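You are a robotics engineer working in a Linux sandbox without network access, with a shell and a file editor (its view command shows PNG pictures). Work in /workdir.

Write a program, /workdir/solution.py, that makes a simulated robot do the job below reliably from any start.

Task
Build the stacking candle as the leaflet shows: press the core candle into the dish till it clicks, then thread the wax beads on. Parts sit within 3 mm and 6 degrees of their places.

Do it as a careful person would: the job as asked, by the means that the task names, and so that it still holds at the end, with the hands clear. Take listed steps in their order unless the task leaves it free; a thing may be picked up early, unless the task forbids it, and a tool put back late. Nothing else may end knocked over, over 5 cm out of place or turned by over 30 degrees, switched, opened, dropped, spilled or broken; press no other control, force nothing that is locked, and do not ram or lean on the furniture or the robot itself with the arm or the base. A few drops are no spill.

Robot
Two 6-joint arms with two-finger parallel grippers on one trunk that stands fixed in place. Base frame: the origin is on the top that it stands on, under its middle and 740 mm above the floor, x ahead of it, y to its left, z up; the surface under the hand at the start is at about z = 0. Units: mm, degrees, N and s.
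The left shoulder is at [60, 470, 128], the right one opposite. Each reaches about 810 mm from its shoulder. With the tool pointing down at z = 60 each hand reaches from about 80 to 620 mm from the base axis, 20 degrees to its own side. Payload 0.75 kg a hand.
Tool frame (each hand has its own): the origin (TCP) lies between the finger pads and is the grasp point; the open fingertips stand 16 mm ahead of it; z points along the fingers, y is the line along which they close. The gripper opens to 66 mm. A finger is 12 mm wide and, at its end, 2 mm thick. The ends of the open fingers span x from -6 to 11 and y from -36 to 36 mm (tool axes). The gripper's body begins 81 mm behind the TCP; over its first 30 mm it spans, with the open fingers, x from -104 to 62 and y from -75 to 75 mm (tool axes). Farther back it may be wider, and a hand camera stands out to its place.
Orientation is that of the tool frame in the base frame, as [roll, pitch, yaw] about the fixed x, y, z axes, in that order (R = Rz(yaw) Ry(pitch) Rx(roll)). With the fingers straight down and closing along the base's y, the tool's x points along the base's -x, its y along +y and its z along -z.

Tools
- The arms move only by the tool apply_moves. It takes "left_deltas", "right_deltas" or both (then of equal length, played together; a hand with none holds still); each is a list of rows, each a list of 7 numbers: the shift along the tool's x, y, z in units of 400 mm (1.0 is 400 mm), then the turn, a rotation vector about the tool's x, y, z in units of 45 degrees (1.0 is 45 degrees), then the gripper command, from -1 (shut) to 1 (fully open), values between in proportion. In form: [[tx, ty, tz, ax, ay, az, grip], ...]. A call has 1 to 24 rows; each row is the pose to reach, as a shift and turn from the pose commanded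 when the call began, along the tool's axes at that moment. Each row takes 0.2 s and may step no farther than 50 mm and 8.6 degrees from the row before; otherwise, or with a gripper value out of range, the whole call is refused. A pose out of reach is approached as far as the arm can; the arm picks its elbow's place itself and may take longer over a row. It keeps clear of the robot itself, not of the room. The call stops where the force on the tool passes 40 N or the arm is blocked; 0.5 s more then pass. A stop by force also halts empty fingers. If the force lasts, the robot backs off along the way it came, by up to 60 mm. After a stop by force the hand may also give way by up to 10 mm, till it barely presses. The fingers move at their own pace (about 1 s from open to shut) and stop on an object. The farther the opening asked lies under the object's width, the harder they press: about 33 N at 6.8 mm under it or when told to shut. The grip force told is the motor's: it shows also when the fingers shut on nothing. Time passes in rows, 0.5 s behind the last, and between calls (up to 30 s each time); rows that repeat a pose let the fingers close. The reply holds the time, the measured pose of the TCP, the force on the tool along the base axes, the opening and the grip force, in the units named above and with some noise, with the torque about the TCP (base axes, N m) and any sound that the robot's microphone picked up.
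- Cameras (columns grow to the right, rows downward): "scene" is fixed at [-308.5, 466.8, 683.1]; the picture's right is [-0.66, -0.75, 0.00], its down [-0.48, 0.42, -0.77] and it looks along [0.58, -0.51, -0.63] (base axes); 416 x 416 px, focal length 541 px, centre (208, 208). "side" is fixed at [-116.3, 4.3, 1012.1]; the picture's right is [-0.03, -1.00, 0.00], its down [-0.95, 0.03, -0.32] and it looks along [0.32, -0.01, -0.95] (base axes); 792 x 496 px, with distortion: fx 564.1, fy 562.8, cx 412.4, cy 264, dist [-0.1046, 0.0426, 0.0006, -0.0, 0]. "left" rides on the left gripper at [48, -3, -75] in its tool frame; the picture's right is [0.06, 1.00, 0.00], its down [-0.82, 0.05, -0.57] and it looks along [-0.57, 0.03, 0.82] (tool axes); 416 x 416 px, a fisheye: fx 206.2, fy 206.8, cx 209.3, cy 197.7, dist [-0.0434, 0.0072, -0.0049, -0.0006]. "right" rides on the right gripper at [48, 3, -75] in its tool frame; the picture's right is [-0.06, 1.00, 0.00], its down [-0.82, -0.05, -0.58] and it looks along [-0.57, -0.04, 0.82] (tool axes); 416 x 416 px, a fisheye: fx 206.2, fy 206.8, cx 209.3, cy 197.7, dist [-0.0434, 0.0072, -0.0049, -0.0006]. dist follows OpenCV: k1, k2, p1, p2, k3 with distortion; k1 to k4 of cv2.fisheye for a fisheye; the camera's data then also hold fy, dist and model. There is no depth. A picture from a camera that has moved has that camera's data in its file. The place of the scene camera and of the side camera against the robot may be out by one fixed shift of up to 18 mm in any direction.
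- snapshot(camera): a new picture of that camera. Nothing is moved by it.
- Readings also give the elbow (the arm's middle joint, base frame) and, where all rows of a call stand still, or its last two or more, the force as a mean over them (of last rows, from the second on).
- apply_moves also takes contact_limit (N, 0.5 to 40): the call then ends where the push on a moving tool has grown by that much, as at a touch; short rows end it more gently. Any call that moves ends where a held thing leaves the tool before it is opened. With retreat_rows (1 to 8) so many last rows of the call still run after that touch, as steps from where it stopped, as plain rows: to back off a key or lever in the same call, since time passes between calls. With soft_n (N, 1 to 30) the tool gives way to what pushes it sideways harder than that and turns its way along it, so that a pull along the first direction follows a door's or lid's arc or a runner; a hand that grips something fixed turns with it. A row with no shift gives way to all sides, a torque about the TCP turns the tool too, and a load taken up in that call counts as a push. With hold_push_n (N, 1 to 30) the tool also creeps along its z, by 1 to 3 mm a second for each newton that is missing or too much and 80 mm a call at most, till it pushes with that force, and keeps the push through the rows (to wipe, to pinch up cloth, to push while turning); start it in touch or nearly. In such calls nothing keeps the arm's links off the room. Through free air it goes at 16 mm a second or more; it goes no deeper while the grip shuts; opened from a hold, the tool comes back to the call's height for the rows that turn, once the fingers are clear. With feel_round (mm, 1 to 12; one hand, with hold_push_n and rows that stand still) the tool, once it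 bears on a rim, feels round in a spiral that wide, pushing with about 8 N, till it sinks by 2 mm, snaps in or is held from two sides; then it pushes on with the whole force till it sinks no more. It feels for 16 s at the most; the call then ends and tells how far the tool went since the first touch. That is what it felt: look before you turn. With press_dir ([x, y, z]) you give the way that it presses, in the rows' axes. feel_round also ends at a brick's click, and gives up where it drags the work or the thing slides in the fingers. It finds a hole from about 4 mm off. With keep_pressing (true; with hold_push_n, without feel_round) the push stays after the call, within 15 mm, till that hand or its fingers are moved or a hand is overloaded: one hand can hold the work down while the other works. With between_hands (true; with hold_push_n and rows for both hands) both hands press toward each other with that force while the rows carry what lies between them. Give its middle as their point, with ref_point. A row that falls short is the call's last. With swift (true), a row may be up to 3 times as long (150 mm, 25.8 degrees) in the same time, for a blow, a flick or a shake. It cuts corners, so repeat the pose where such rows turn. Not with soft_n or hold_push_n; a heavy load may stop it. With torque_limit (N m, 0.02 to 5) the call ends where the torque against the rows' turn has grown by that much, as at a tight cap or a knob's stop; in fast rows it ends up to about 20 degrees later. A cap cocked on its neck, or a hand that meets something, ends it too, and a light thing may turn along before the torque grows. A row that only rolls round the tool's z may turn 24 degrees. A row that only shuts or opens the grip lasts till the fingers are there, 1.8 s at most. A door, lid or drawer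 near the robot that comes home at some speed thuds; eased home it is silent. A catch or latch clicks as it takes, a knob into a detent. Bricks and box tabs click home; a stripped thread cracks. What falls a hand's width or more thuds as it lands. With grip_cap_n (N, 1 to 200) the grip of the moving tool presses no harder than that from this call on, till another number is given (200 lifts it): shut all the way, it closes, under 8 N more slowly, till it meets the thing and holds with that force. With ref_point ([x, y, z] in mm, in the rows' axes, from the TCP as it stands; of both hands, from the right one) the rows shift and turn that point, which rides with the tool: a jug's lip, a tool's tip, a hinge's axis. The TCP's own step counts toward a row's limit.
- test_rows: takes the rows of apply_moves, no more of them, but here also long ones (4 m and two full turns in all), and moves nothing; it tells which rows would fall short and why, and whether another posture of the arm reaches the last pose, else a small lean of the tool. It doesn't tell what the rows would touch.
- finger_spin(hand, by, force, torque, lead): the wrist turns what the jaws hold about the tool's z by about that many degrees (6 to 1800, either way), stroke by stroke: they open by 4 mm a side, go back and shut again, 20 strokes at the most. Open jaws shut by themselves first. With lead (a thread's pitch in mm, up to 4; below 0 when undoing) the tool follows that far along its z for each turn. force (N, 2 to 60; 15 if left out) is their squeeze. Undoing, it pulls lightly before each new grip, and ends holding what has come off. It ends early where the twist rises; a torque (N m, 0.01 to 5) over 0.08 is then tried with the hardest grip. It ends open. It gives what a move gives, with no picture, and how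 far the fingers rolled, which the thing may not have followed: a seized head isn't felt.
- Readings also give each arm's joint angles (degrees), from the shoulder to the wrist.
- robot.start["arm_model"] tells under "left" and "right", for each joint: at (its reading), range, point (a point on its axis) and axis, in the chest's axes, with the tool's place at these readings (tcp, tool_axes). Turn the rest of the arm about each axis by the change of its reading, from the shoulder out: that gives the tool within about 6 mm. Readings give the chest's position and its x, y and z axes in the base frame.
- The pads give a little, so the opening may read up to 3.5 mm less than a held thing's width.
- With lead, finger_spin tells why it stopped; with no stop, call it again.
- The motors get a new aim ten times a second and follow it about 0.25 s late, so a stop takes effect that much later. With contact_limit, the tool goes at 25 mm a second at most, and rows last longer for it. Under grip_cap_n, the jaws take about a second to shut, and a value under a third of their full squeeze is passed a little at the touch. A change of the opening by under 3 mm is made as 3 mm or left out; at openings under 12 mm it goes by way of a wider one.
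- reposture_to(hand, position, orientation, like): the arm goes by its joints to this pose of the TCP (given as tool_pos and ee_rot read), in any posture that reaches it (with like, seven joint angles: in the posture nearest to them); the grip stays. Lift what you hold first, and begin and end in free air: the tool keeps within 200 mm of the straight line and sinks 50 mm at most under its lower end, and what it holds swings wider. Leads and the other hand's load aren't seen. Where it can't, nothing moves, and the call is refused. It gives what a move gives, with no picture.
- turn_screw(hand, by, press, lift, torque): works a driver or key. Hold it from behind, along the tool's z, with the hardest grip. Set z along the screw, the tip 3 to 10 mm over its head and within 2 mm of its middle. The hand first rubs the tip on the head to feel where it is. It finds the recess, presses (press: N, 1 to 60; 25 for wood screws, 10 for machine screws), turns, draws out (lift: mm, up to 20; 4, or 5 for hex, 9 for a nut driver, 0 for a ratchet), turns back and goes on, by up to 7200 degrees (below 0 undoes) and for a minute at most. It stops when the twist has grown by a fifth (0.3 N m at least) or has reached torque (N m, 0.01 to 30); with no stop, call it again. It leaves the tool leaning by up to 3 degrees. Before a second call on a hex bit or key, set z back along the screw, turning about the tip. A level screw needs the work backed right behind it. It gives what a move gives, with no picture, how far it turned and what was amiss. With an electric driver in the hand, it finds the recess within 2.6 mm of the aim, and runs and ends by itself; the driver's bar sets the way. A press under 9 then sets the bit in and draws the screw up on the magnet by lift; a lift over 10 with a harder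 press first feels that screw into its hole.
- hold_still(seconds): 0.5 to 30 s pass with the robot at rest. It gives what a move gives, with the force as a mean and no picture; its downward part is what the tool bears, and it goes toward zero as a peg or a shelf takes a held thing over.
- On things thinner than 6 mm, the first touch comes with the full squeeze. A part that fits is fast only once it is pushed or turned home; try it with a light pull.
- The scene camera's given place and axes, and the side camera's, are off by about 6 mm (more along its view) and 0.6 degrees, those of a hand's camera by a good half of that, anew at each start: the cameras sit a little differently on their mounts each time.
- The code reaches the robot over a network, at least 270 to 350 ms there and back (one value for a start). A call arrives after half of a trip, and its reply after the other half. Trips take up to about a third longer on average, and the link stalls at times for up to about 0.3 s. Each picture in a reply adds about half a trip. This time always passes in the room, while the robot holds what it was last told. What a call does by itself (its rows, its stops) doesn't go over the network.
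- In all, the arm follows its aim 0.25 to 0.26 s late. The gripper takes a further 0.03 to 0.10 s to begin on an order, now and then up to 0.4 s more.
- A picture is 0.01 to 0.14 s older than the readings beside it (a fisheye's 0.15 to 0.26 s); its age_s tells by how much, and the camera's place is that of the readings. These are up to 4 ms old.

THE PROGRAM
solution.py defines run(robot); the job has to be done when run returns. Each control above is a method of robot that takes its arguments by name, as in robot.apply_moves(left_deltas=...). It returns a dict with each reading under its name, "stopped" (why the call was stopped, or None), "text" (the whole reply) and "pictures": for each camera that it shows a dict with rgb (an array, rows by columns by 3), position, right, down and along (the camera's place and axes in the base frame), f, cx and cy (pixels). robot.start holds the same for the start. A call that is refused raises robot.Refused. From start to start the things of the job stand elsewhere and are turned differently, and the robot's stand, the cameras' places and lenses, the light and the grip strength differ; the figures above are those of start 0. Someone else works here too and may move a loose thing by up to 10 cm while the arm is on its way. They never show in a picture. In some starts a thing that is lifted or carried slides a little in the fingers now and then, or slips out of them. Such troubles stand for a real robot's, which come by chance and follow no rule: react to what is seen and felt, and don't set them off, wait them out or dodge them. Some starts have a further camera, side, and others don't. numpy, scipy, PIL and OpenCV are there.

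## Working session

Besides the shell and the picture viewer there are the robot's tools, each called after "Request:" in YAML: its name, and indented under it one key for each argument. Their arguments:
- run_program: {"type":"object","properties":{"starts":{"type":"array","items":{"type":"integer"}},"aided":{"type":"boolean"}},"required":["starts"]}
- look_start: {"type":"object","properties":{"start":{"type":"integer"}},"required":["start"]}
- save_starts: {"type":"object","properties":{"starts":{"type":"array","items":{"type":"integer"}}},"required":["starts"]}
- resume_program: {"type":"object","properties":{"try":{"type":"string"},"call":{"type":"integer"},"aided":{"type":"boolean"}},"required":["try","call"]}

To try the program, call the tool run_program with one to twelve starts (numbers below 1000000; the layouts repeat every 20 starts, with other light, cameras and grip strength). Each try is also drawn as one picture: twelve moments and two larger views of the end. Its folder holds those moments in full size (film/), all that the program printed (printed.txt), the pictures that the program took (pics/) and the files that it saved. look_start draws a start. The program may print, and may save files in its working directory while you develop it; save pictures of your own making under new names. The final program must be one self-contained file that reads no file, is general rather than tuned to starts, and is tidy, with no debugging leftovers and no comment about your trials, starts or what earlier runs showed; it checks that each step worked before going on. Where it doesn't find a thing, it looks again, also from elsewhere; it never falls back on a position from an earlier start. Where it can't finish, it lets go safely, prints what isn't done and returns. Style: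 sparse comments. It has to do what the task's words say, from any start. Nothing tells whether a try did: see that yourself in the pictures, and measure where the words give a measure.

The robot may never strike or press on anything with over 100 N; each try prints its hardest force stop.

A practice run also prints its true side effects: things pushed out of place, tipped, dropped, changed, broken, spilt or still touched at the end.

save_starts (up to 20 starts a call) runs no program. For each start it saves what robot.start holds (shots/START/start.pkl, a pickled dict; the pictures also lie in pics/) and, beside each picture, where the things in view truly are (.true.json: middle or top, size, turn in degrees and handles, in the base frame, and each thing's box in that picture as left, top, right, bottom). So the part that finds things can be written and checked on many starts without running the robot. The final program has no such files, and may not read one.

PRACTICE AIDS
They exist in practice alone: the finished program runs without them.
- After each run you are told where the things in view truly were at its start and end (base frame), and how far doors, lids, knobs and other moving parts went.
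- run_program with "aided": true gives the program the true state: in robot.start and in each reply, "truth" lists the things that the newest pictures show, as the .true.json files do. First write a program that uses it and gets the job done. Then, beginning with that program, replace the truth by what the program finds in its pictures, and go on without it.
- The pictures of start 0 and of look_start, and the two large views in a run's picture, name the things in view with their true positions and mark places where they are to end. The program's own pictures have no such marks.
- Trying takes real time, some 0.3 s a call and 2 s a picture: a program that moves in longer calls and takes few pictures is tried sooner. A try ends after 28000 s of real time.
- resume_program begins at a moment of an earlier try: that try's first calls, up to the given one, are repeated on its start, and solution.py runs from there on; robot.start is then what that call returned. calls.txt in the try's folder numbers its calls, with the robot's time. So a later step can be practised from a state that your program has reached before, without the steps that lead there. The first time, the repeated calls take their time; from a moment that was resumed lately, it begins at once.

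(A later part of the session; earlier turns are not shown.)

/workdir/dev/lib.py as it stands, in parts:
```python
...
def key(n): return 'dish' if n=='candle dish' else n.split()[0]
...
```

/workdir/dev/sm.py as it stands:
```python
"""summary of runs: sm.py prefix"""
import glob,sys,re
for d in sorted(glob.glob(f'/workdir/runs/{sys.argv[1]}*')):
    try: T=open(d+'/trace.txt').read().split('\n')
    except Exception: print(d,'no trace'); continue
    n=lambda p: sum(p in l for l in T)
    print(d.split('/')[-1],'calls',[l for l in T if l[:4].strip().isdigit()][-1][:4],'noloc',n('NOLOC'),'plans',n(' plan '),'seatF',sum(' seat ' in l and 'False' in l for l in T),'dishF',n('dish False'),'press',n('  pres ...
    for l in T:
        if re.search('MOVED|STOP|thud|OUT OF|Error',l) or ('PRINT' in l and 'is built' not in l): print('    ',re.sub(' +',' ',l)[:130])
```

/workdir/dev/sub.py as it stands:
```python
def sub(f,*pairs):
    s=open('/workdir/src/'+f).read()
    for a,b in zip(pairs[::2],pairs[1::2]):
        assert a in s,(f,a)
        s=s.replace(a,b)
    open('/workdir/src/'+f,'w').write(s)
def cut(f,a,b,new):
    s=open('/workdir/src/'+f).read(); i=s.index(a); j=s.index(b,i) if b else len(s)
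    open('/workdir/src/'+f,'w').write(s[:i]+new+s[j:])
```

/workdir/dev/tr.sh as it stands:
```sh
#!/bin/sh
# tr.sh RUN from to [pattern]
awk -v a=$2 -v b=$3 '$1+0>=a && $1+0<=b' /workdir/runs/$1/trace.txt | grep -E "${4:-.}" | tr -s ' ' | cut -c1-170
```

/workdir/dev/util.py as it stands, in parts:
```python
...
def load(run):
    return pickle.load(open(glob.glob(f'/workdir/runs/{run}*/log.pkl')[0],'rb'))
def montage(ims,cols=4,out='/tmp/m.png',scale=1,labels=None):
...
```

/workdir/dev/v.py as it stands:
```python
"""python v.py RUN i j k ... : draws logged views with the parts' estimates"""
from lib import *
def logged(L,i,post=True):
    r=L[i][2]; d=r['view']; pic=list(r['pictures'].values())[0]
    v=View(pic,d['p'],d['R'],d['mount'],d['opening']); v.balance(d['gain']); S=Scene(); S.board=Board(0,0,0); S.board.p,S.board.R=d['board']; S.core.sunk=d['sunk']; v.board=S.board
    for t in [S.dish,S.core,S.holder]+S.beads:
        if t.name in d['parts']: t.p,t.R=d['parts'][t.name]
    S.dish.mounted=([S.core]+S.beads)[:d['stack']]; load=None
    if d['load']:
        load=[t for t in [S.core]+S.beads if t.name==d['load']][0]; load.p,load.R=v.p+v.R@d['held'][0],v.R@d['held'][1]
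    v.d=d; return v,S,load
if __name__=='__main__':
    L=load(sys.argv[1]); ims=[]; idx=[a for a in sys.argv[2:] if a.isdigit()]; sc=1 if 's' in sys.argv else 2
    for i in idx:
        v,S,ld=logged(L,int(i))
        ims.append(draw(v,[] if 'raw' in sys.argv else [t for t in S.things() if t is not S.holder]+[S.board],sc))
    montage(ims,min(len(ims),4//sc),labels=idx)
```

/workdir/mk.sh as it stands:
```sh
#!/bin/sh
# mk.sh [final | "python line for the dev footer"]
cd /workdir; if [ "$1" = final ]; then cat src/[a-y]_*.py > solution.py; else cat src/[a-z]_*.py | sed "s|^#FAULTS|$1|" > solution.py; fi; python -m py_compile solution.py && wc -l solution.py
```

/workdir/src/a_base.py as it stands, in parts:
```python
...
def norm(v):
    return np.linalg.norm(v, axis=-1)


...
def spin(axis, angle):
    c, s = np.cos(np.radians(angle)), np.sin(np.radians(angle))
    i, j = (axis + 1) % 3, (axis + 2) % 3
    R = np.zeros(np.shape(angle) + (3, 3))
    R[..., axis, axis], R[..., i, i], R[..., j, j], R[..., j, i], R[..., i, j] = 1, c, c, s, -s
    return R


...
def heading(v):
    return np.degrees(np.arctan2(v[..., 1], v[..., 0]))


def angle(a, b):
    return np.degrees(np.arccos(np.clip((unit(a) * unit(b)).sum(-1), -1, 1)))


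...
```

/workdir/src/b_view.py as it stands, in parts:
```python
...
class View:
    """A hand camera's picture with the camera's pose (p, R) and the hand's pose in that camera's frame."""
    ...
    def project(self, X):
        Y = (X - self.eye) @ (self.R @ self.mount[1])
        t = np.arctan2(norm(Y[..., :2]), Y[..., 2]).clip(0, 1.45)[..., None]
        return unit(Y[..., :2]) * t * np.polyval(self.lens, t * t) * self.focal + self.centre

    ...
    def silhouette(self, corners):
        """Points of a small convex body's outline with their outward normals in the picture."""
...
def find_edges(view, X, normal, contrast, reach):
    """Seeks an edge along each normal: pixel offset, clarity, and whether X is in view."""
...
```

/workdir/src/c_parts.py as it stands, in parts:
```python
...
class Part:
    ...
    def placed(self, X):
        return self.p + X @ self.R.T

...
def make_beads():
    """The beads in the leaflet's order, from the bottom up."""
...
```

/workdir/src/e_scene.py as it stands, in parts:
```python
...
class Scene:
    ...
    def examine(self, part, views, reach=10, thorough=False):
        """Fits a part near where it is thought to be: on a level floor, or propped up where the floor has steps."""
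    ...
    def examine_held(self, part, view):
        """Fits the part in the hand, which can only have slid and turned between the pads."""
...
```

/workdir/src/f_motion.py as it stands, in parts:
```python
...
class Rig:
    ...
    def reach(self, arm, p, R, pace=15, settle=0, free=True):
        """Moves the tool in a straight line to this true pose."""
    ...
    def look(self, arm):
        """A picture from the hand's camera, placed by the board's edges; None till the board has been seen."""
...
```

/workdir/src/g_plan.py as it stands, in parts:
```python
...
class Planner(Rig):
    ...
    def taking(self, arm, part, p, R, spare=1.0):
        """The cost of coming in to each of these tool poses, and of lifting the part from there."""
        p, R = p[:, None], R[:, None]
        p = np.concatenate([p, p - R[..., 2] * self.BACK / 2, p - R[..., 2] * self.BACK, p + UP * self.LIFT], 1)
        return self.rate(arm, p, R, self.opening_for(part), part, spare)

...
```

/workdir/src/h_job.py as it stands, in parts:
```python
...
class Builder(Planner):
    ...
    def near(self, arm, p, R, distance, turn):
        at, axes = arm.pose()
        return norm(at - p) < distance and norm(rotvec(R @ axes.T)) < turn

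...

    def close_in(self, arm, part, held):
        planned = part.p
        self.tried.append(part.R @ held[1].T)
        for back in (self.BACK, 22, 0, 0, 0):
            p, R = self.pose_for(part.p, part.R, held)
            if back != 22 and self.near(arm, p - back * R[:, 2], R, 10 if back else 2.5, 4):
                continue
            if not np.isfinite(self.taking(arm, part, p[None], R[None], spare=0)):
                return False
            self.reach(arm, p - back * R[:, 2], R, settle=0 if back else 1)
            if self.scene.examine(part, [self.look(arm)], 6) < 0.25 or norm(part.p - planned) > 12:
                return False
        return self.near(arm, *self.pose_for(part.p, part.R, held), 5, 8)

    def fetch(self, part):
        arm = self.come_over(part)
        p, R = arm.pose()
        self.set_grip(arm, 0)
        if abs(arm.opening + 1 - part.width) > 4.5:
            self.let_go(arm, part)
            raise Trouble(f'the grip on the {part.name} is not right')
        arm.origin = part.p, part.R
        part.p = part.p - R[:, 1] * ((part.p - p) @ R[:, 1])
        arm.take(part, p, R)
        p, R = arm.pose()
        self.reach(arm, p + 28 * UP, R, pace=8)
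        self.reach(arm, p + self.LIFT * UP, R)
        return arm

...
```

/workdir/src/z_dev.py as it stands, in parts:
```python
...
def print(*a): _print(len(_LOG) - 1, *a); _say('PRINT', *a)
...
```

```bash
cd /workdir; dev/tr.sh 022_start120 235 294 'update|examine|reach|look' | cut -c1-110 | head -48
```

```text
 235 look r ok [305.8 -22.2 131.5] az 120 t 18 shift [-0.1 0.2 -0.4]
 235 update green True err [-0.5 -1.2 1.8] tilt 61/120 true [292. 0. 53.]
 236 reach [313.5 -24. 133.8] off [-0.3 -0.1 -0.7] 0.2 F [-6.3 -8.6 -2.6]
 237 look r ok [313.2 -24. 133.3] az 130 t 21 shift [-0. 0.2 -0.1]
 237 examine green 0.85 err [-0.2 -1.4 3.2] tilt 62/120 true [292. 0. 53.]
 238 reach [302.7 -9.5 85.4] off [ 0.1 -0.6 -0.6] 0.3 F [1.5 1.4 3. ]
 239 look r ok [302.5 -9.7 84.9] az 133 t 23 shift [-0.2 0.4 -0.1]
 239 examine green 0.78 err [-0.7 -1.4 2.5] tilt 64/120 true [292. 0. 53.]
 241 reach [296.3 -2.8 64.5] off [ 1.2 -1.4 -2.3] 0.6 F [4.3 6.4 1.1]
 242 look r ok [297.3 -4.2 62.4] az 139 t 21 shift [-0.2 0.3 0.1]
 242 examine green 0.67 err [-0.5 0.2 -0.5] tilt 59/120 true [292. 0. 53.]
 244 reach [295.3 -1.5 62. ] off [ 0.3 -0.6 -1.8] 0.3 F [ 4.9 6.7 -2.2]
 245 look r ok [295.9 -2.1 60.5] az 116 t 17 shift [0. 0.2 0.2]
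 245 examine green 0.78 err [-0.8 0.3 -0.6] tilt 60/120 true [292. 0. 53.]
 247 reach [294.7 -0.9 62. ] off [ 0. 0.6 -1.3] 0.3 F [5.2 7.5 0.3]
 248 look r ok [294.8 -0.5 60.5] az 111 t 12 shift [ 0.1 -0.1 0. ]
 248 examine green 0.66 err [-0.8 0.2 -0.7] tilt 60/120 true [292. 0. 53.]
 249 reach [300.5 -15.4 133.8] off [ 0.3 -0.1 -6.4] 0.7 F [ 0.6 0.8 -3.2]
 250 look r ok [300.9 -15.6 127.1] az 112 t 12 shift [ 0.3 -0.1 -0.1]
 250 update green True err [-0.9 -1.2 2.1] tilt 62/120 true [292. 0. 53.]
 251 reach [298.9 -11.3 139. ] off [-0.3 0.4 -0.1] 0.1 F [ -6.2 -10.1 -2.4]
 252 look r ok [298.6 -10.9 138.7] az 116 t 8 shift [ 0.2 -0. -0.3]
 252 examine green 0.83 err [-1.1 -1.4 3.4] tilt 63/120 true [292. 0. 53.]
 253 reach [297.5 -5.6 87.4] off [-0.5 1.1 1. ] 0.2 F [0.5 2. 3. ]
 254 look r ok [296.4 -4.2 88.3] az 129 t 12 shift [-0.4 0.2 -0.4]
 254 examine green 0.68 err [-0.9 -0.5 1.3] tilt 59/120 true [292. 0. 53.]
 256 reach [294.2 -1.6 64. ] off [ 0.3 -1.2 -0.1] 0.4 F [ 5. 9.5 -0.9]
 257 look r ok [295.3 -3. 64.2] az 100 t 11 shift [ 0.3 -0.1 -0. ]
 257 examine green 0.72 err [-0.2 -0.3 -0.8] tilt 59/120 true [292. 0. 53.]
 258 reach [297.8 -17.2 137.8] off [-2. 1.1 -2.3] 0.5 F [ 0.5 0.6 -4.3]
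 259 look r ok [296. -16.1 135.2] az 102 t 11 shift [ 0.4 -0. -0.3]
 259 update green True err [-1. -1.2 2.1] tilt 63/120 true [292. 0. 53.]
 260 reach [303.6 -14.3 138. ] off [-0.7 0.4 -0.3] 0.3 F [-6.2 -9.3 -1.8]
 261 look r ok [302.6 -14.1 137.5] az 126 t 12 shift [ 0.1 -0.1 -0.4]
 261 examine green 0.73 err [-0.9 -1. 2.1] tilt 60/120 true [292. 0. 53.]
 262 reach [298.8 -8. 85.6] off [ 0.2 -0.9 -0.6] 0.2 F [-0.7 -0.8 1.8]
 263 look r ok [298.7 -8.4 85.3] az 124 t 17 shift [-0.2 0.3 -0.1]
 263 examine green 0.70 err [-0.5 -0.1 0.7] tilt 58/120 true [292. 0. 53.]
 265 reach [295.4 -2.1 63.3] off [-1.1 0.5 -1.9] 0.2 F [2. 0.9 2.3]
 266 look r ok [294.5 -1.6 61.4] az 114 t 18 shift [-0. 0.2 -0.1]
 266 examine green 0.66 err [-0.8 0.5 -0.6] tilt 59/120 true [292. 0. 53.]
 267 reach [304.2 -23. 132.7] off [ 0.3 -0.5 -1.1] 0.3 F [-0.5 -0.1 -4.9]
 268 look r ok [304.7 -23.5 131.5] az 115 t 18 shift [ 0.2 0.2 -0.1]
 268 update green True err [-0.8 -0.6 1.9] tilt 62/120 true [292. 0. 53.]
 269 reach [312.2 -21.1 134.8] off [ 0.2 -0.3 0.7] 0.1 F [-6.7 -8. -2.3]
 270 look r ok [312.4 -21.4 135.4] az 131 t 20 shift [ 0.1 0.2 -0.1]
 270 examine green 0.68 err [-0.1 -1.1 3.2] tilt 61/120 true [292. 0. 53.]
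 271 reach [301.2 -8.1 86.1] off [ 0.9 -0.8 -0.4] 0.2 F [2.3 0.9 3.2]
```

```bash
cd /workdir/dev; python - <<'E'
from sub import *
cut('h_job.py','    def close_in(','    def fetch(','''    def close_in(self, arm, part, held):
        planned, axis, R = part.p, part.R[:, 2], part.R @ held[1].T
        self.tried.append(R)
        for back in (self.BACK, 22, 0, 0, 0):
            if part.sides or part is self.scene.core:
                R = part.R @ held[1].T
            p = part.p - R @ held[0]
            if back != 22 and self.near(arm, p - back * R[:, 2], R, 10 if back else 2.5, 4):
                continue
            if not np.isfinite(self.taking(arm, part, p[None], R[None], spare=0)):
                return False
            self.reach(arm, p - back * R[:, 2], R, settle=0 if back else 1)
            seen = self.scene.examine(part, [self.look(arm)], 6) > 0.25
            if not seen or norm(part.p - planned) > 12 or angle(part.R[:, 2], axis) > 20:
                return False
        return self.near(arm, part.p - R @ held[0], R, 5, 8)

''')
E
cd ..; ./mk.sh ""
```

```text
1720 solution.py
```

Request:
run_program:
  starts: [201,207,217,218,219,203,205,210]
  aided: true

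```text
start 201: the program ran to its end; ended at 659 s after 317 calls; force stops 0; side effects: none; picture: runs/023_start201/film.png
truly, at the start (base frame, mm): candle dish middle [300.0, -41.0, 26.0], turned -89.0 degrees; pink fluted bead middle [382.0, -304.0, 23.0], turned 34.0 degrees; yellow hexagon bead middle [209.0, 299.0, 10.0], turned -140.0 degrees; green ball bead middle [180.0, -171.0, 29.0], turned -106.0 degrees; white disc bead middle [318.0, 263.0, 8.0], turned -179.0 degrees; purple square bead middle [299.0, -218.0, 24.0], turned 107.0 degrees; orange disc bead middle [154.0, -29.0, 17.0], turned 47.0 degrees; blue cone bead middle [299.0, 153.0, 25.0], turned -24.0 degrees; core candle middle [368.0, 90.0, 113.0], turned -89.0 degrees; stacking candle work board middle [300.0, -41.0, 17.0], turned -89.0 degrees; stacking candle leaflet middle [569.0, 56.0, 133.0], turned -92.0 degrees; grooved post middle [288.0, -395.0, 81.0], turned -90.0 degrees; grooved post middle [348.0, -395.0, 81.0], turned -90.0 degrees; grooved post middle [228.0, -395.0, 81.0], turned -90.0 degrees; grooved post middle [408.0, -395.0, 81.0], turned -90.0 degrees
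truly, at the end (base frame, mm): candle dish middle [300.0, -41.0, 26.0], turned -89.0 degrees; pink fluted bead middle [300.0, -42.0, 53.0], turned 130.0 degrees; yellow hexagon bead middle [299.0, -40.0, 75.0], turned 91.0 degrees; green ball bead middle [299.0, -40.0, 102.0], turned -72.0 degrees; white disc bead middle [300.0, -40.0, 128.0], turned 39.0 degrees; purple square bead middle [300.0, -40.0, 149.0], turned -89.0 degrees; orange disc bead middle [299.0, -41.0, 170.0], turned -103.0 degrees; blue cone bead middle [299.0, -40.0, 192.0], turned -101.0 degrees; core candle middle [300.0, -41.0, 126.0], turned -134.0 degrees; grooved post middle [348.0, -395.0, 81.0], turned -90.0 degrees; grooved post middle [288.0, -395.0, 81.0], turned -90.0 degrees; grooved post middle [408.0, -395.0, 81.0], turned -90.0 degrees; grooved post middle [228.0, -395.0, 81.0], turned -90.0 degrees; beeswax candle middle [233.0, -480.0, 43.0], turned -90.0 degrees; lantern roof middle [368.0, -520.0, 40.0], turned -90.0 degrees; candle cup middle [233.0, -570.0, 24.0], turned -90.0 degrees
317 The stacking candle is built.
317 calls 318 cpu 24

start 207: the program ran to its end; ended at 664 s after 305 calls; force stops 0; side effects: none; picture: runs/023_start207/film.png
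truly, at the start (base frame, mm): candle dish middle [238.0, -13.0, 26.0], turned -94.0 degrees; pink fluted bead middle [377.0, -296.0, 18.0], turned 126.0 degrees; yellow hexagon bead middle [104.0, 69.0, 21.0], turned -170.0 degrees; green ball bead middle [15.0, -187.0, 18.0], turned 28.0 degrees; white disc bead middle [303.0, 234.0, 19.0], turned -83.0 degrees; purple square bead middle [97.0, -73.0, 24.0], turned -29.0 degrees; orange disc bead middle [174.0, 158.0, 19.0], turned -144.0 degrees; blue cone bead middle [352.0, 67.0, 25.0], turned 72.0 degrees; core candle middle [317.0, 112.0, 113.0], turned -94.0 degrees; grooved post middle [408.0, -395.0, 81.0], turned -90.0 degrees; grooved post middle [348.0, -395.0, 81.0], turned -90.0 degrees; grooved post middle [288.0, -395.0, 81.0], turned -90.0 degrees; lantern roof middle [368.0, -520.0, 40.0], turned -90.0 degrees; grooved post middle [228.0, -395.0, 81.0], turned -90.0 degrees; beeswax candle middle [233.0, -480.0, 43.0], turned -90.0 degrees; candle cup middle [233.0, -570.0, 24.0], turned -90.0 degrees
truly, at the end (base frame, mm): candle dish middle [237.0, -12.0, 26.0], turned -94.0 degrees; pink fluted bead middle [238.0, -12.0, 53.0], turned -75.0 degrees; yellow hexagon bead middle [237.0, -12.0, 75.0], turned -34.0 degrees; green ball bead middle [237.0, -13.0, 102.0], turned -143.0 degrees; white disc bead middle [237.0, -13.0, 128.0], turned 130.0 degrees; purple square bead middle [238.0, -12.0, 149.0], turned -94.0 degrees; orange disc bead middle [237.0, -12.0, 170.0], turned -22.0 degrees; blue cone bead middle [237.0, -12.0, 192.0], turned 30.0 degrees; core candle middle [237.0, -12.0, 126.0], turned 143.0 degrees; grooved post middle [348.0, -395.0, 81.0], turned -90.0 degrees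; grooved post middle [288.0, -395.0, 81.0], turned -90.0 degrees; grooved post middle [408.0, -395.0, 81.0], turned -90.0 degrees; grooved post middle [228.0, -395.0, 81.0], turned -90.0 degrees; beeswax candle middle [233.0, -480.0, 43.0], turned -90.0 degrees; lantern roof middle [368.0, -520.0, 40.0], turned -90.0 degrees; candle cup middle [233.0, -570.0, 24.0], turned -90.0 degrees
305 The stacking candle is built.
305 calls 306 cpu 27

start 217: the program ran to its end; ended at 654 s after 310 calls; force stops 0; side effects: none; picture: runs/023_start217/film.png
truly, at the start (base frame, mm): candle dish middle [334.0, -31.0, 26.0], turned -94.0 degrees; pink fluted bead middle [346.0, -179.0, 23.0], turned 9.0 degrees; yellow hexagon bead middle [447.0, -6.0, 21.0], turned 99.0 degrees; green ball bead middle [444.0, -184.0, 29.0], turned -64.0 degrees; white disc bead middle [360.0, 302.0, 8.0], turned -125.0 degrees; purple square bead middle [209.0, 22.0, 24.0], turned -126.0 degrees; orange disc bead middle [235.0, 217.0, 19.0], turned -105.0 degrees; blue cone bead middle [163.0, -266.0, 20.0], turned -30.0 degrees; core candle middle [412.0, 94.0, 113.0], turned -94.0 degrees; stacking candle work board middle [334.0, -31.0, 17.0], turned -94.0 degrees; stacking candle leaflet middle [612.0, 72.0, 133.0], turned -92.0 degrees; grooved post middle [338.0, -395.0, 81.0], turned -90.0 degrees; grooved post middle [398.0, -395.0, 81.0], turned -90.0 degrees; grooved post middle [278.0, -395.0, 81.0], turned -90.0 degrees; grooved post middle [458.0, -395.0, 81.0], turned -90.0 degrees
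truly, at the end (base frame, mm): candle dish middle [333.0, -32.0, 26.0], turned -94.0 degrees; pink fluted bead middle [333.0, -32.0, 53.0], turned 52.0 degrees; yellow hexagon bead middle [333.0, -32.0, 75.0], turned 147.0 degrees; green ball bead middle [334.0, -31.0, 102.0], turned -25.0 degrees; white disc bead middle [333.0, -32.0, 128.0], turned 67.0 degrees; purple square bead middle [334.0, -32.0, 149.0], turned -94.0 degrees; orange disc bead middle [333.0, -31.0, 170.0], turned 160.0 degrees; blue cone bead middle [333.0, -32.0, 192.0], turned 150.0 degrees; core candle middle [333.0, -32.0, 126.0], turned 176.0 degrees; grooved post middle [338.0, -395.0, 81.0], turned -90.0 degrees; grooved post middle [398.0, -395.0, 81.0], turned -90.0 degrees; grooved post middle [278.0, -395.0, 81.0], turned -90.0 degrees; grooved post middle [458.0, -395.0, 81.0], turned -90.0 degrees; beeswax candle middle [283.0, -480.0, 43.0], turned -90.0 degrees; lantern roof middle [418.0, -520.0, 40.0], turned -90.0 degrees; candle cup middle [283.0, -570.0, 24.0], turned -90.0 degrees
310 The stacking candle is built.
310 calls 311 cpu 24

start 218: the program ran to its end; ended at 638 s after 294 calls; force stops 0; side effects: none; picture: runs/023_start218/film.png
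truly, at the start (base frame, mm): candle dish middle [298.0, -52.0, 26.0], turned -86.0 degrees; pink fluted bead middle [159.0, -212.0, 20.0], turned -125.0 degrees; yellow hexagon bead middle [379.0, -175.0, 21.0], turned -48.0 degrees; green ball bead middle [379.0, -311.0, 29.0], turned 30.0 degrees; white disc bead middle [303.0, 206.0, 19.0], turned -178.0 degrees; purple square bead middle [455.0, -330.0, 19.0], turned -179.0 degrees; orange disc bead middle [420.0, 39.0, 19.0], turned -92.0 degrees; blue cone bead middle [428.0, -66.0, 25.0], turned -97.0 degrees; core candle middle [359.0, 83.0, 113.0], turned -86.0 degrees; stacking candle work board middle [298.0, -52.0, 17.0], turned -86.0 degrees; stacking candle leaflet middle [582.0, -20.0, 133.0], turned -90.0 degrees; grooved post middle [288.0, -395.0, 81.0], turned -90.0 degrees; grooved post middle [228.0, -395.0, 81.0], turned -90.0 degrees; grooved post middle [348.0, -395.0, 81.0], turned -90.0 degrees; grooved post middle [408.0, -395.0, 81.0], turned -90.0 degrees
truly, at the end (base frame, mm): candle dish middle [298.0, -52.0, 26.0], turned -86.0 degrees; pink fluted bead middle [298.0, -53.0, 53.0], turned 57.0 degrees; yellow hexagon bead middle [298.0, -51.0, 75.0], turned 31.0 degrees; green ball bead middle [298.0, -53.0, 102.0], turned 117.0 degrees; white disc bead middle [298.0, -53.0, 128.0], turned 53.0 degrees; purple square bead middle [298.0, -52.0, 149.0], turned 4.0 degrees; orange disc bead middle [297.0, -51.0, 170.0], turned -140.0 degrees; blue cone bead middle [297.0, -52.0, 192.0], turned -146.0 degrees; core candle middle [298.0, -52.0, 126.0], turned -170.0 degrees; grooved post middle [288.0, -395.0, 81.0], turned -90.0 degrees; grooved post middle [348.0, -395.0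, 81.0], turned -90.0 degrees; grooved post middle [228.0, -395.0, 81.0], turned -90.0 degrees; grooved post middle [408.0, -395.0, 81.0], turned -90.0 degrees; beeswax candle middle [233.0, -480.0, 43.0], turned -90.0 degrees; lantern roof middle [368.0, -520.0, 40.0], turned -90.0 degrees; candle cup middle [233.0, -570.0, 24.0], turned -90.0 degrees
294 The stacking candle is built.
294 calls 295 cpu 25

start 219: the program ran to its end; ended at 656 s after 301 calls; force stops 0; side effects: none; picture: runs/023_start219/film.png
truly, at the start (base frame, mm): candle dish middle [337.0, -51.0, 26.0], turned -90.0 degrees; pink fluted bead middle [301.0, -187.0, 23.0], turned -18.0 degrees; yellow hexagon bead middle [324.0, 147.0, 21.0], turned 164.0 degrees; green ball bead middle [176.0, 125.0, 21.0], turned -25.0 degrees; white disc bead middle [426.0, 240.0, 15.0], turned -28.0 degrees; purple square bead middle [215.0, -25.0, 24.0], turned 82.0 degrees; orange disc bead middle [212.0, 236.0, 15.0], turned 67.0 degrees; blue cone bead middle [188.0, -166.0, 22.0], turned -22.0 degrees; core candle middle [407.0, 79.0, 113.0], turned -90.0 degrees; stacking candle work board middle [337.0, -51.0, 17.0], turned -90.0 degrees; stacking candle leaflet middle [618.0, -28.0, 133.0], turned -90.0 degrees; grooved post middle [278.0, -395.0, 81.0], turned -90.0 degrees; grooved post middle [338.0, -395.0, 81.0], turned -90.0 degrees; grooved post middle [398.0, -395.0, 81.0], turned -90.0 degrees; grooved post middle [458.0, -395.0, 81.0], turned -90.0 degrees
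truly, at the end (base frame, mm): candle dish middle [336.0, -51.0, 26.0], turned -90.0 degrees; pink fluted bead middle [336.0, -51.0, 53.0], turned -128.0 degrees; yellow hexagon bead middle [337.0, -51.0, 75.0], turned 28.0 degrees; green ball bead middle [337.0, -52.0, 102.0], turned -132.0 degrees; white disc bead middle [336.0, -51.0, 128.0], turned 161.0 degrees; purple square bead middle [336.0, -52.0, 149.0], turned 90.0 degrees; orange disc bead middle [336.0, -51.0, 170.0], turned -3.0 degrees; blue cone bead middle [336.0, -51.0, 192.0], turned -122.0 degrees; core candle middle [336.0, -51.0, 126.0], turned -121.0 degrees; grooved post middle [338.0, -395.0, 81.0], turned -90.0 degrees; grooved post middle [278.0, -395.0, 81.0], turned -90.0 degrees; grooved post middle [398.0, -395.0, 81.0], turned -90.0 degrees; grooved post middle [458.0, -395.0, 81.0], turned -90.0 degrees; beeswax candle middle [283.0, -480.0, 43.0], turned -90.0 degrees; lantern roof middle [418.0, -520.0, 40.0], turned -90.0 degrees; candle cup middle [283.0, -570.0, 24.0], turned -90.0 degrees
301 The stacking candle is built.
301 calls 302 cpu 25

start 203: the program ran to its end; ended at 602 s after 281 calls; force stops 0; side effects: none; picture: runs/023_start203/film.png
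truly, at the start (base frame, mm): candle dish middle [279.0, 30.0, 26.0], turned -86.0 degrees; pink fluted bead middle [254.0, -265.0, 18.0], turned 16.0 degrees; yellow hexagon bead middle [135.0, -47.0, 18.0], turned -62.0 degrees; green ball bead middle [254.0, 164.0, 29.0], turned -65.0 degrees; white disc bead middle [340.0, 325.0, 15.0], turned -175.0 degrees; purple square bead middle [219.0, -110.0, 24.0], turned -167.0 degrees; orange disc bead middle [140.0, 142.0, 19.0], turned -141.0 degrees; blue cone bead middle [382.0, 78.0, 25.0], turned -39.0 degrees; core candle middle [339.0, 165.0, 113.0], turned -86.0 degrees; grooved post middle [408.0, -395.0, 81.0], turned -90.0 degrees; grooved post middle [348.0, -395.0, 81.0], turned -90.0 degrees; grooved post middle [288.0, -395.0, 81.0], turned -90.0 degrees; lantern roof middle [368.0, -520.0, 40.0], turned -90.0 degrees; grooved post middle [228.0, -395.0, 81.0], turned -90.0 degrees; beeswax candle middle [233.0, -480.0, 43.0], turned -90.0 degrees; candle cup middle [233.0, -570.0, 24.0], turned -90.0 degrees
truly, at the end (base frame, mm): candle dish middle [279.0, 30.0, 26.0], turned -86.0 degrees; pink fluted bead middle [280.0, 30.0, 53.0], turned -159.0 degrees; yellow hexagon bead middle [278.0, 30.0, 75.0], turned -146.0 degrees; green ball bead middle [279.0, 31.0, 102.0], turned -105.0 degrees; white disc bead middle [279.0, 30.0, 128.0], turned -13.0 degrees; purple square bead middle [279.0, 31.0, 149.0], turned -85.0 degrees; orange disc bead middle [278.0, 30.0, 170.0], turned -15.0 degrees; blue cone bead middle [278.0, 31.0, 192.0], turned 35.0 degrees; core candle middle [279.0, 30.0, 126.0], turned -132.0 degrees; grooved post middle [348.0, -395.0, 81.0], turned -90.0 degrees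; grooved post middle [288.0, -395.0, 81.0], turned -90.0 degrees; grooved post middle [408.0, -395.0, 81.0], turned -90.0 degrees; grooved post middle [228.0, -395.0, 81.0], turned -90.0 degrees; beeswax candle middle [233.0, -480.0, 43.0], turned -90.0 degrees; lantern roof middle [368.0, -520.0, 40.0], turned -90.0 degrees; candle cup middle [233.0, -570.0, 24.0], turned -90.0 degrees
281 The stacking candle is built.
281 calls 282 cpu 23

start 205: the program ran to its end; ended at 638 s after 298 calls; force stops 0; side effects: none; picture: runs/023_start205/film.png
truly, at the start (base frame, mm): candle dish middle [276.0, -50.0, 26.0], turned -93.0 degrees; pink fluted bead middle [352.0, -230.0, 23.0], turned -7.0 degrees; yellow hexagon bead middle [344.0, 244.0, 16.0], turned 93.0 degrees; green ball bead middle [107.0, -197.0, 18.0], turned -36.0 degrees; white disc bead middle [259.0, 309.0, 8.0], turned 100.0 degrees; purple square bead middle [343.0, -320.0, 24.0], turned -22.0 degrees; orange disc bead middle [299.0, 110.0, 19.0], turned 46.0 degrees; blue cone bead middle [425.0, -322.0, 14.0], turned -85.0 degrees; core candle middle [352.0, 77.0, 113.0], turned -93.0 degrees; grooved post middle [408.0, -395.0, 81.0], turned -90.0 degrees; grooved post middle [348.0, -395.0, 81.0], turned -90.0 degrees; grooved post middle [288.0, -395.0, 81.0], turned -90.0 degrees; lantern roof middle [368.0, -520.0, 40.0], turned -90.0 degrees; grooved post middle [228.0, -395.0, 81.0], turned -90.0 degrees; beeswax candle middle [233.0, -480.0, 43.0], turned -90.0 degrees; candle cup middle [233.0, -570.0, 24.0], turned -90.0 degrees
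truly, at the end (base frame, mm): candle dish middle [276.0, -50.0, 26.0], turned -93.0 degrees; pink fluted bead middle [277.0, -49.0, 53.0], turned 45.0 degrees; yellow hexagon bead middle [276.0, -51.0, 75.0], turned -92.0 degrees; green ball bead middle [277.0, -50.0, 102.0], turned 159.0 degrees; white disc bead middle [277.0, -50.0, 128.0], turned -69.0 degrees; purple square bead middle [277.0, -50.0, 149.0], turned -3.0 degrees; orange disc bead middle [276.0, -50.0, 170.0], turned -33.0 degrees; blue cone bead middle [276.0, -50.0, 192.0], turned -44.0 degrees; core candle middle [276.0, -50.0, 126.0], turned -135.0 degrees; grooved post middle [348.0, -395.0, 81.0], turned -90.0 degrees; grooved post middle [288.0, -395.0, 81.0], turned -90.0 degrees; grooved post middle [408.0, -395.0, 81.0], turned -90.0 degrees; grooved post middle [228.0, -395.0, 81.0], turned -90.0 degrees; beeswax candle middle [233.0, -480.0, 43.0], turned -90.0 degrees; lantern roof middle [368.0, -520.0, 40.0], turned -90.0 degrees; candle cup middle [233.0, -570.0, 24.0], turned -90.0 degrees
298 The stacking candle is built.
298 calls 299 cpu 25

start 210: the program ran to its end; ended at 660 s after 308 calls; force stops 0; side effects: none; picture: runs/023_start210/film.png
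truly, at the start (base frame, mm): candle dish middle [272.0, 46.0, 26.0], turned -80.0 degrees; pink fluted bead middle [247.0, -115.0, 23.0], turned -52.0 degrees; yellow hexagon bead middle [235.0, 253.0, 21.0], turned -141.0 degrees; green ball bead middle [150.0, -59.0, 29.0], turned -140.0 degrees; white disc bead middle [156.0, 28.0, 19.0], turned 101.0 degrees; purple square bead middle [402.0, -62.0, 24.0], turned 157.0 degrees; orange disc bead middle [105.0, 318.0, 8.0], turned -141.0 degrees; blue cone bead middle [318.0, -73.0, 25.0], turned -55.0 degrees; core candle middle [317.0, 186.0, 113.0], turned -80.0 degrees; grooved post middle [408.0, -345.0, 81.0], turned -90.0 degrees; grooved post middle [348.0, -345.0, 81.0], turned -90.0 degrees; lantern roof middle [368.0, -470.0, 40.0], turned -90.0 degrees; grooved post middle [288.0, -345.0, 81.0], turned -90.0 degrees; beeswax candle middle [233.0, -430.0, 43.0], turned -90.0 degrees; grooved post middle [228.0, -345.0, 81.0], turned -90.0 degrees; candle cup middle [233.0, -520.0, 24.0], turned -90.0 degrees
truly, at the end (base frame, mm): candle dish middle [271.0, 45.0, 26.0], turned -80.0 degrees; pink fluted bead middle [271.0, 45.0, 53.0], turned 40.0 degrees; yellow hexagon bead middle [271.0, 45.0, 75.0], turned 160.0 degrees; green ball bead middle [272.0, 45.0, 102.0], turned 112.0 degrees; white disc bead middle [271.0, 44.0, 128.0], turned 59.0 degrees; purple square bead middle [272.0, 45.0, 149.0], turned -80.0 degrees; orange disc bead middle [271.0, 45.0, 170.0], turned 118.0 degrees; blue cone bead middle [271.0, 45.0, 192.0], turned -86.0 degrees; core candle middle [271.0, 45.0, 126.0], turned -121.0 degrees; grooved post middle [288.0, -345.0, 81.0], turned -90.0 degrees; grooved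 post middle [348.0, -345.0, 81.0], turned -90.0 degrees; grooved post middle [228.0, -345.0, 81.0], turned -90.0 degrees; grooved post middle [408.0, -345.0, 81.0], turned -90.0 degrees; beeswax candle middle [233.0, -430.0, 43.0], turned -90.0 degrees; lantern roof middle [368.0, -470.0, 40.0], turned -90.0 degrees; candle cup middle [233.0, -520.0, 24.0], turned -90.0 degrees
308 The stacking candle is built.
308 calls 309 cpu 28
```

```bash
cd /workdir; python dev/sm.py 023 | cut -c1-130; python dev/sm.py 018 | grep -E "calls|left the fing" | cut -c1-90; python dev/sm.py 017 | grep -E "calls|left the fing" | cut -c1-90; cp -r src /tmp/src_v4; mkdir -p bak; cp -r src bak/src_v4
```

```text
023_start201 calls  317 noloc 2 plans 16 seatF 0 dishF 0 press 7 minheld 0.66 minseat 0.58
023_start203 calls  281 noloc 3 plans 16 seatF 0 dishF 0 press 6 minheld 0.67 minseat 0.6
023_start205 calls  298 noloc 8 plans 16 seatF 0 dishF 0 press 8 minheld 0.62 minseat 0.57
023_start207 calls  305 noloc 9 plans 16 seatF 0 dishF 0 press 5 minheld 0.64 minseat 0.54
023_start210 calls  308 noloc 2 plans 18 seatF 0 dishF 0 press 5 minheld 0.7 minseat 0.51
023_start217 calls  310 noloc 8 plans 16 seatF 0 dishF 0 press 7 minheld 0.64 minseat 0.63
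023_start218 calls  294 noloc 3 plans 16 seatF 0 dishF 0 press 10 minheld 0.75 minseat 0.59
023_start219 calls  301 noloc 8 plans 16 seatF 0 dishF 0 press 6 minheld 0.65 minseat 0.59
      254 MOVED orange [213.0, 237.0, 15.0] [213.0, 235.0, 27.0] 24
018_start101 calls   85 noloc 5 plans 0 seatF 0 dishF 0 press 0 minheld 0 minseat 0
018_start102 calls  304 noloc 14 plans 16 seatF 0 dishF 0 press 8 minheld 0.61 minseat 0.5
018_start104 calls  301 noloc 17 plans 16 seatF 0 dishF 0 press 6 minheld 0.66 minseat 0.5
018_start106 calls  402 noloc 20 plans 24 seatF 3 dishF 0 press 7 minheld 0.46 minseat 0.5
      179 PRINT Mishap: the white disc bead left the fingers.
018_start107 calls  215 noloc 22 plans 11 seatF 0 dishF 0 press 6 minheld 0.54 minseat 0.4
018_start108 calls  303 noloc 21 plans 16 seatF 0 dishF 0 press 6 minheld 0.71 minseat 0.4
018_start109 calls  316 noloc 17 plans 16 seatF 0 dishF 0 press 6 minheld 0.62 minseat 0.5
018_start110 calls  390 noloc 16 plans 21 seatF 6 dishF 3 press 5 minheld 0.55 minseat 0.5
      247 PRINT Mishap: the orange disc bead left the fingers.
      315 PRINT Mishap: the orange disc bead left the fingers.
018_start111 calls  290 noloc 17 plans 16 seatF 0 dishF 0 press 5 minheld 0.55 minseat 0.5
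018_start112 calls  337 noloc 8 plans 18 seatF 3 dishF 0 press 7 minheld 0.59 minseat 0.5
      89 PRINT Mishap: the pink fluted bead left the fingers.
017_start0 calls  344 noloc 3 plans 19 seatF 0 dishF 0 press 7 minheld 0.62 minseat 0.51
017_start21 calls  311 noloc 5 plans 18 seatF 0 dishF 0 press 5 minheld 0.6 minseat 0.51
017_start45 calls  359 noloc 8 plans 29 seatF 0 dishF 0 press 6 minheld 0.48 minseat 0.58
017_start63 calls  391 noloc 4 plans 18 seatF 3 dishF 0 press 7 minheld 0.6 minseat 0.52
      123 PRINT Mishap: the pink fluted bead left the fingers.
```

```bash
cd /workdir; grep -E "examine pink|held pink" runs/023_start20[137]/trace.txt runs/023_start218/trace.txt | tr -s ' ' | cut -c1-120 | head -30; cat dev/vz.py; cat dev/util.py
```

```text
runs/023_start201/trace.txt: 85 examine pink f 0.83 err [0.5 0.4 0.4] tilt 0/0 true [ 382. -304. 23.]
runs/023_start201/trace.txt: 88 examine pink f 0.77 err [0.8 0.5 0.4] tilt 0/0 true [ 382. -304. 23.]
runs/023_start201/trace.txt: 91 examine pink f 0.74 err [0.9 0.6 0.3] tilt 0/0 true [ 382. -304. 23.]
runs/023_start201/trace.txt: 95 held pink f 0.80 [ 4.7 -0.2 7.5] lean 0.7 err [0.2 0.9 0.9] tilt 1/1 true [ 381. -304. 8
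runs/023_start201/trace.txt: 99 held pink f 0.79 [4.7 0.1 7.7] lean 0.8 err [-1. -0.1 0.7] tilt 1/0 true [300. -38. 261.
runs/023_start201/trace.txt: 103 held pink f 0.77 [4.8 0.1 7.7] lean 0.7 err [-1.5 -0.2 0.4] tilt 1/1 true [301. -40. 25
runs/023_start203/trace.txt: 70 examine pink f 0.92 err [-1.6 -0.7 0.9] tilt 16/16 true [ 254. -265. 18.]
runs/023_start203/trace.txt: 72 examine pink f 0.85 err [-1.5 -0.1 1.2] tilt 17/16 true [ 254. -265. 18.]
runs/023_start203/trace.txt: 75 examine pink f 0.79 err [-1.3 -0.2 1.1] tilt 16/16 true [ 254. -265. 18.]
runs/023_start203/trace.txt: 79 held pink f 0.78 [3.4 0.2 7.9] lean 15.9 err [-1.7 0.1 0.4] tilt 16/15 true [ 254. -266.
runs/023_start203/trace.txt: 83 held pink f 0.72 [3.4 0. 8. ] lean 0.6 err [ 0.3 -1.1 1.2] tilt 1/0 true [280. 31. 256.]
runs/023_start203/trace.txt: 87 held pink f 0.75 [ 3.4 -0.2 8. ] lean 0.2 err [ 0.8 -0.7 0.9] tilt 0/0 true [278. 32. 25
runs/023_start207/trace.txt: 85 examine pink f 0.89 err [ 1.3 -0.4 0.1] tilt 16/15 true [ 377. -296. 18.]
runs/023_start207/trace.txt: 88 examine pink f 0.79 err [ 1.2 -0.5 -0.2] tilt 17/15 true [ 377. -296. 18.]
runs/023_start207/trace.txt: 92 held pink f 0.93 [ 3. -0.2 7.3] lean 16.2 err [ 0.9 -0.4 0.8] tilt 16/15 true [ 376. -29
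runs/023_start207/trace.txt: 97 held pink f 0.73 [ 5.3 -0.2 8.9] lean 0.9 err [ 2.1 -2.9 1.1] tilt 1/2 true [237. -12. 2
runs/023_start207/trace.txt: 101 held pink f 0.64 [ 5.1 -0.1 9.8] lean 0.4 err [ 1.6 -2.3 1.1] tilt 0/0 true [236. -10. 
runs/023_start218/trace.txt: 86 examine pink f 0.80 err [ 1.3 -0.2 1.1] tilt 22/21 true [ 159. -212. 20.]
runs/023_start218/trace.txt: 89 examine pink f 0.78 err [ 1.3 -0.3 0.9] tilt 22/21 true [ 159. -212. 20.]
runs/023_start218/trace.txt: 93 held pink f 0.78 [3.6 0.1 8.5] lean 21.5 err [ 0.4 -0.7 -0.2] tilt 22/20 true [ 159. -21
runs/023_start218/trace.txt: 97 held pink f 0.81 [4.2 0.1 8.2] lean 0.8 err [-3.3 -1.1 0.7] tilt 1/0 true [299. -47. 258
runs/023_start218/trace.txt: 101 held pink f 0.80 [4.3 0.3 8.2] lean 0.3 err [-2.7 -0.2 -0. ] tilt 0/1 true [298. -52. 2
runs/023_start218/trace.txt: 105 held pink f 0.79 [4.3 0.3 8.2] lean 0.3 err [-2.5 -0.4 0.7] tilt 0/1 true [299. -51. 25
from v import *
ims=[];lab=[]
for a in sys.argv[1:]:
    run,i=a.split(':'); L=load(run); v,S,ld=logged(L,int(i))
    ld.sunk=0
    im=draw(v,[ld,S.dish],3)
    c=int(v.project(ld.p)[0]*3)
    ims.append(im[:1200,max(c-130,0):c+130]); lab.append(a[4:])
montage(ims,len(ims),labels=lab)
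import pickle, numpy as np, cv2, glob, sys
def load(run):
    return pickle.load(open(glob.glob(f'/workdir/runs/{run}*/log.pkl')[0],'rb'))
def montage(ims,cols=4,out='/tmp/m.png',scale=1,labels=None):
    H=max(i.shape[0] for i in ims); W=max(i.shape[1] for i in ims)
    t=[]
    for k,i in enumerate(ims):
        a=np.zeros((H,W,3),np.uint8); a[:i.shape[0],:i.shape[1]]=i if i.ndim==3 else i[...,None]
        if scale!=1: a=cv2.resize(a,None,fx=scale,fy=scale,interpolation=cv2.INTER_CUBIC if scale>1 else cv2.INTER_AREA)
        if labels: cv2.putText(a,str(labels[k]),(3,14),0,0.5,(255,255,0),1)
        t.append(a)
    while len(t)%cols: t.append(t[0]*0)
    M=np.vstack([np.hstack(t[r:r+cols]) for r in range(0,len(t),cols)])
    cv2.imwrite(out,M[:,:,::-1])
def show(L,idx,cols=4,scale=1,out='/tmp/m.png',crop=None):
    ims=[];lab=[]
    for i in idx:
        for c,p in L[i][2]['pictures'].items():
            im=p['rgb']
            if crop: im=im[crop[1]:crop[3],crop[0]:crop[2]]
            ims.append(im);lab.append(f'{i} {c}')
    montage(ims,cols,out,scale,lab)
```

```bash
cd /workdir/dev; cat > t30.py <<'E'
from v import *
ims=[];lab=[]
for run,idx in (('023_start201',(82,85,91,95,103)),('023_start203',(70,75,79,87))):
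    L=load(run)
    for i in idx:
        if 'view' not in L[i][2]: continue
        v,S,ld=logged(L,i); b=S.beads[0]; c=v.project(b.p).astype(int)
        im=v.rgb.clip(0,255).astype('u1')[max(c[1]-80,0):c[1]+80,max(c[0]-80,0):c[0]+80]
        ims.append(cv2.resize(im,None,fx=1.8,fy=1.8,interpolation=cv2.INTER_CUBIC)); lab.append(i)
montage(ims,4,labels=lab)
E
python t30.py; grep -o '"name": "pink[^}]*}' ../shots/0/pics/*scene.true.json; python -c "
import json;print([t for t in json.load(open('../shots/0/pics/000_scene.true.json'))['things'] if 'bead' in t['name']][:2])"
```

```text
"name": "pink fluted bead", "centre": [371.0, -245.0, 20.0], "size": [56.0, 56.0, 24.0], "yaw": -133.0, "tilt": 20, "foot_top_z": [-5.0, 45.0], "box": [230, 153, 257, 174]}
[{'name': 'pink fluted bead', 'centre': [371.0, -245.0, 20.0], 'size': [56.0, 56.0, 24.0], 'yaw': -133.0, 'tilt': 20, 'foot_top_z': [-5.0, 45.0], 'box': [230, 153, 257, 174]}, {'name': 'yellow hexagon bead', 'centre': [252.0, -121.0, 21.0], 'size': [53.0, 46.0, 20.0], 'yaw': -3.0, 'tilt': 0, 'foot_top_z': [11.0, 31.0], 'box': [227, 202, 255, 225]}]
```

View /tmp/m.png

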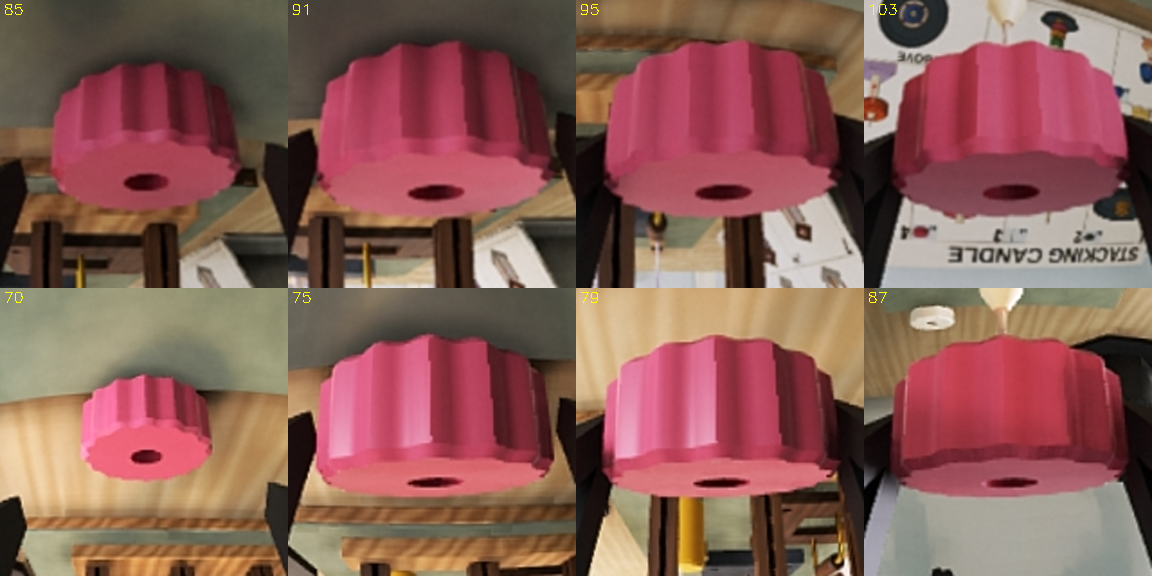

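```bash
cd /workdir/dev; cat > t31.py <<'E'
from v import *
import re
D=[]
for d in sorted(glob.glob('/workdir/runs/02[3]*')+glob.glob('/workdir/runs/019*')):
    run=d.split('/')[-1]; L=load(run); dish=None
    for l in open(d+'/trace.txt'):
        if 'held pink' not in l: continue
        i=int(l[:4]); v,S,ld=logged(L,i); b=S.beads[0]
        T={key(t['name']):t for t in L[i][2].get('truth',[])}
        if dish is None: dish=[t for t in L[0][2]['truth'] if t['name']=='candle dish'][0]
        if 'pink' not in T: continue
        S.examine_held(b,v); v.raw=None
        ty=T['pink']['yaw']-(dish['yaw']+90)   # in the board frame
        D.append((run,i,v,b.p,b.R,ty,S.board.R,T['pink']['tilt']))
pickle.dump([(a,b,c.__dict__,*r) for a,b,c,*r in D],open('/tmp/pink.pkl','wb'))
E
python t31.py; cat > t32.py <<'E'
from lib import *
D=pickle.load(open('/tmp/pink.pkl','rb')); b=make_beads()[0]; A={}
for run,i,d,p,R,ty,BR,tilt in D:
    v=View.__new__(View); v.__dict__=d; b.p,b.R=p,R
    X,normal=v.silhouette(b.placed(b.corners))
    offset,clarity,vis=find_edges(v,X,normal,b.contrast,4)
    Y=(X-b.p)@b.R; bulge=(offset-ndimage.median_filter(offset,5,mode='wrap')).clip(-1.5,1.5)*clarity
    o=''
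    for N in range(10,21):
        z=(bulge*np.exp(1j*N*np.arctan2(Y[:,1],Y[:,0]))).sum()
        yaw=heading(BR.T@(R@spin(2,np.angle(z,deg=True)/N))[:,0])
        A.setdefault(N,[]).append((abs(z),(yaw-ty+180/N)%(360/N)-180/N))
for N in A: a=np.array(A[N]); print(N,a[:,0].mean().round(1),abs(np.exp(1j*np.radians(a[:,1]*N)).mean()).round(2))
N=max(A,key=lambda N:np.mean(A[N],0)[0]); print(N); print(np.array(A[N]).T.round(1))
E
python t32.py
```

```text
10 3.9 0.28
11 3.7 0.11
12 4.1 0.24
13 3.3 0.31
14 5.6 0.3
15 10.1 0.27
16 16.5 0.97
17 9.1 0.16
18 7.3 0.24
19 4.1 0.22
20 3.2 0.17
16
[[ 20.4  14.   14.9  14.1  19.3  20.1  21.4  10.7  13.8  11.7  17.7  19.4  22.4  12.6  19.8  18.4  16.6  17.1  16.1  18.2  17.   18.8  17.8   4.   13.8  16.4  16.3  16.1  15.3  14.1  15.9  15.7
   18.7  19.8  18.2  17.2  18.9  15.2  14.4  17.3]
 [ -9.7  10.9  11.  -10.7  10.8  10.8 -11.   10.6  10.2  11.  -11.   10.9  10.5 -10.5 -10.  -10.3 -10.1  11.2 -11.2  10.5  10.3   9.8  10.4  10.6  10.5  10.6  10.9 -11.1 -10.9 -11.   10.5   9.6
    9.6   8.6 -10.4 -10.6 -10.3 -10.  -10.8 -10.8]]
```

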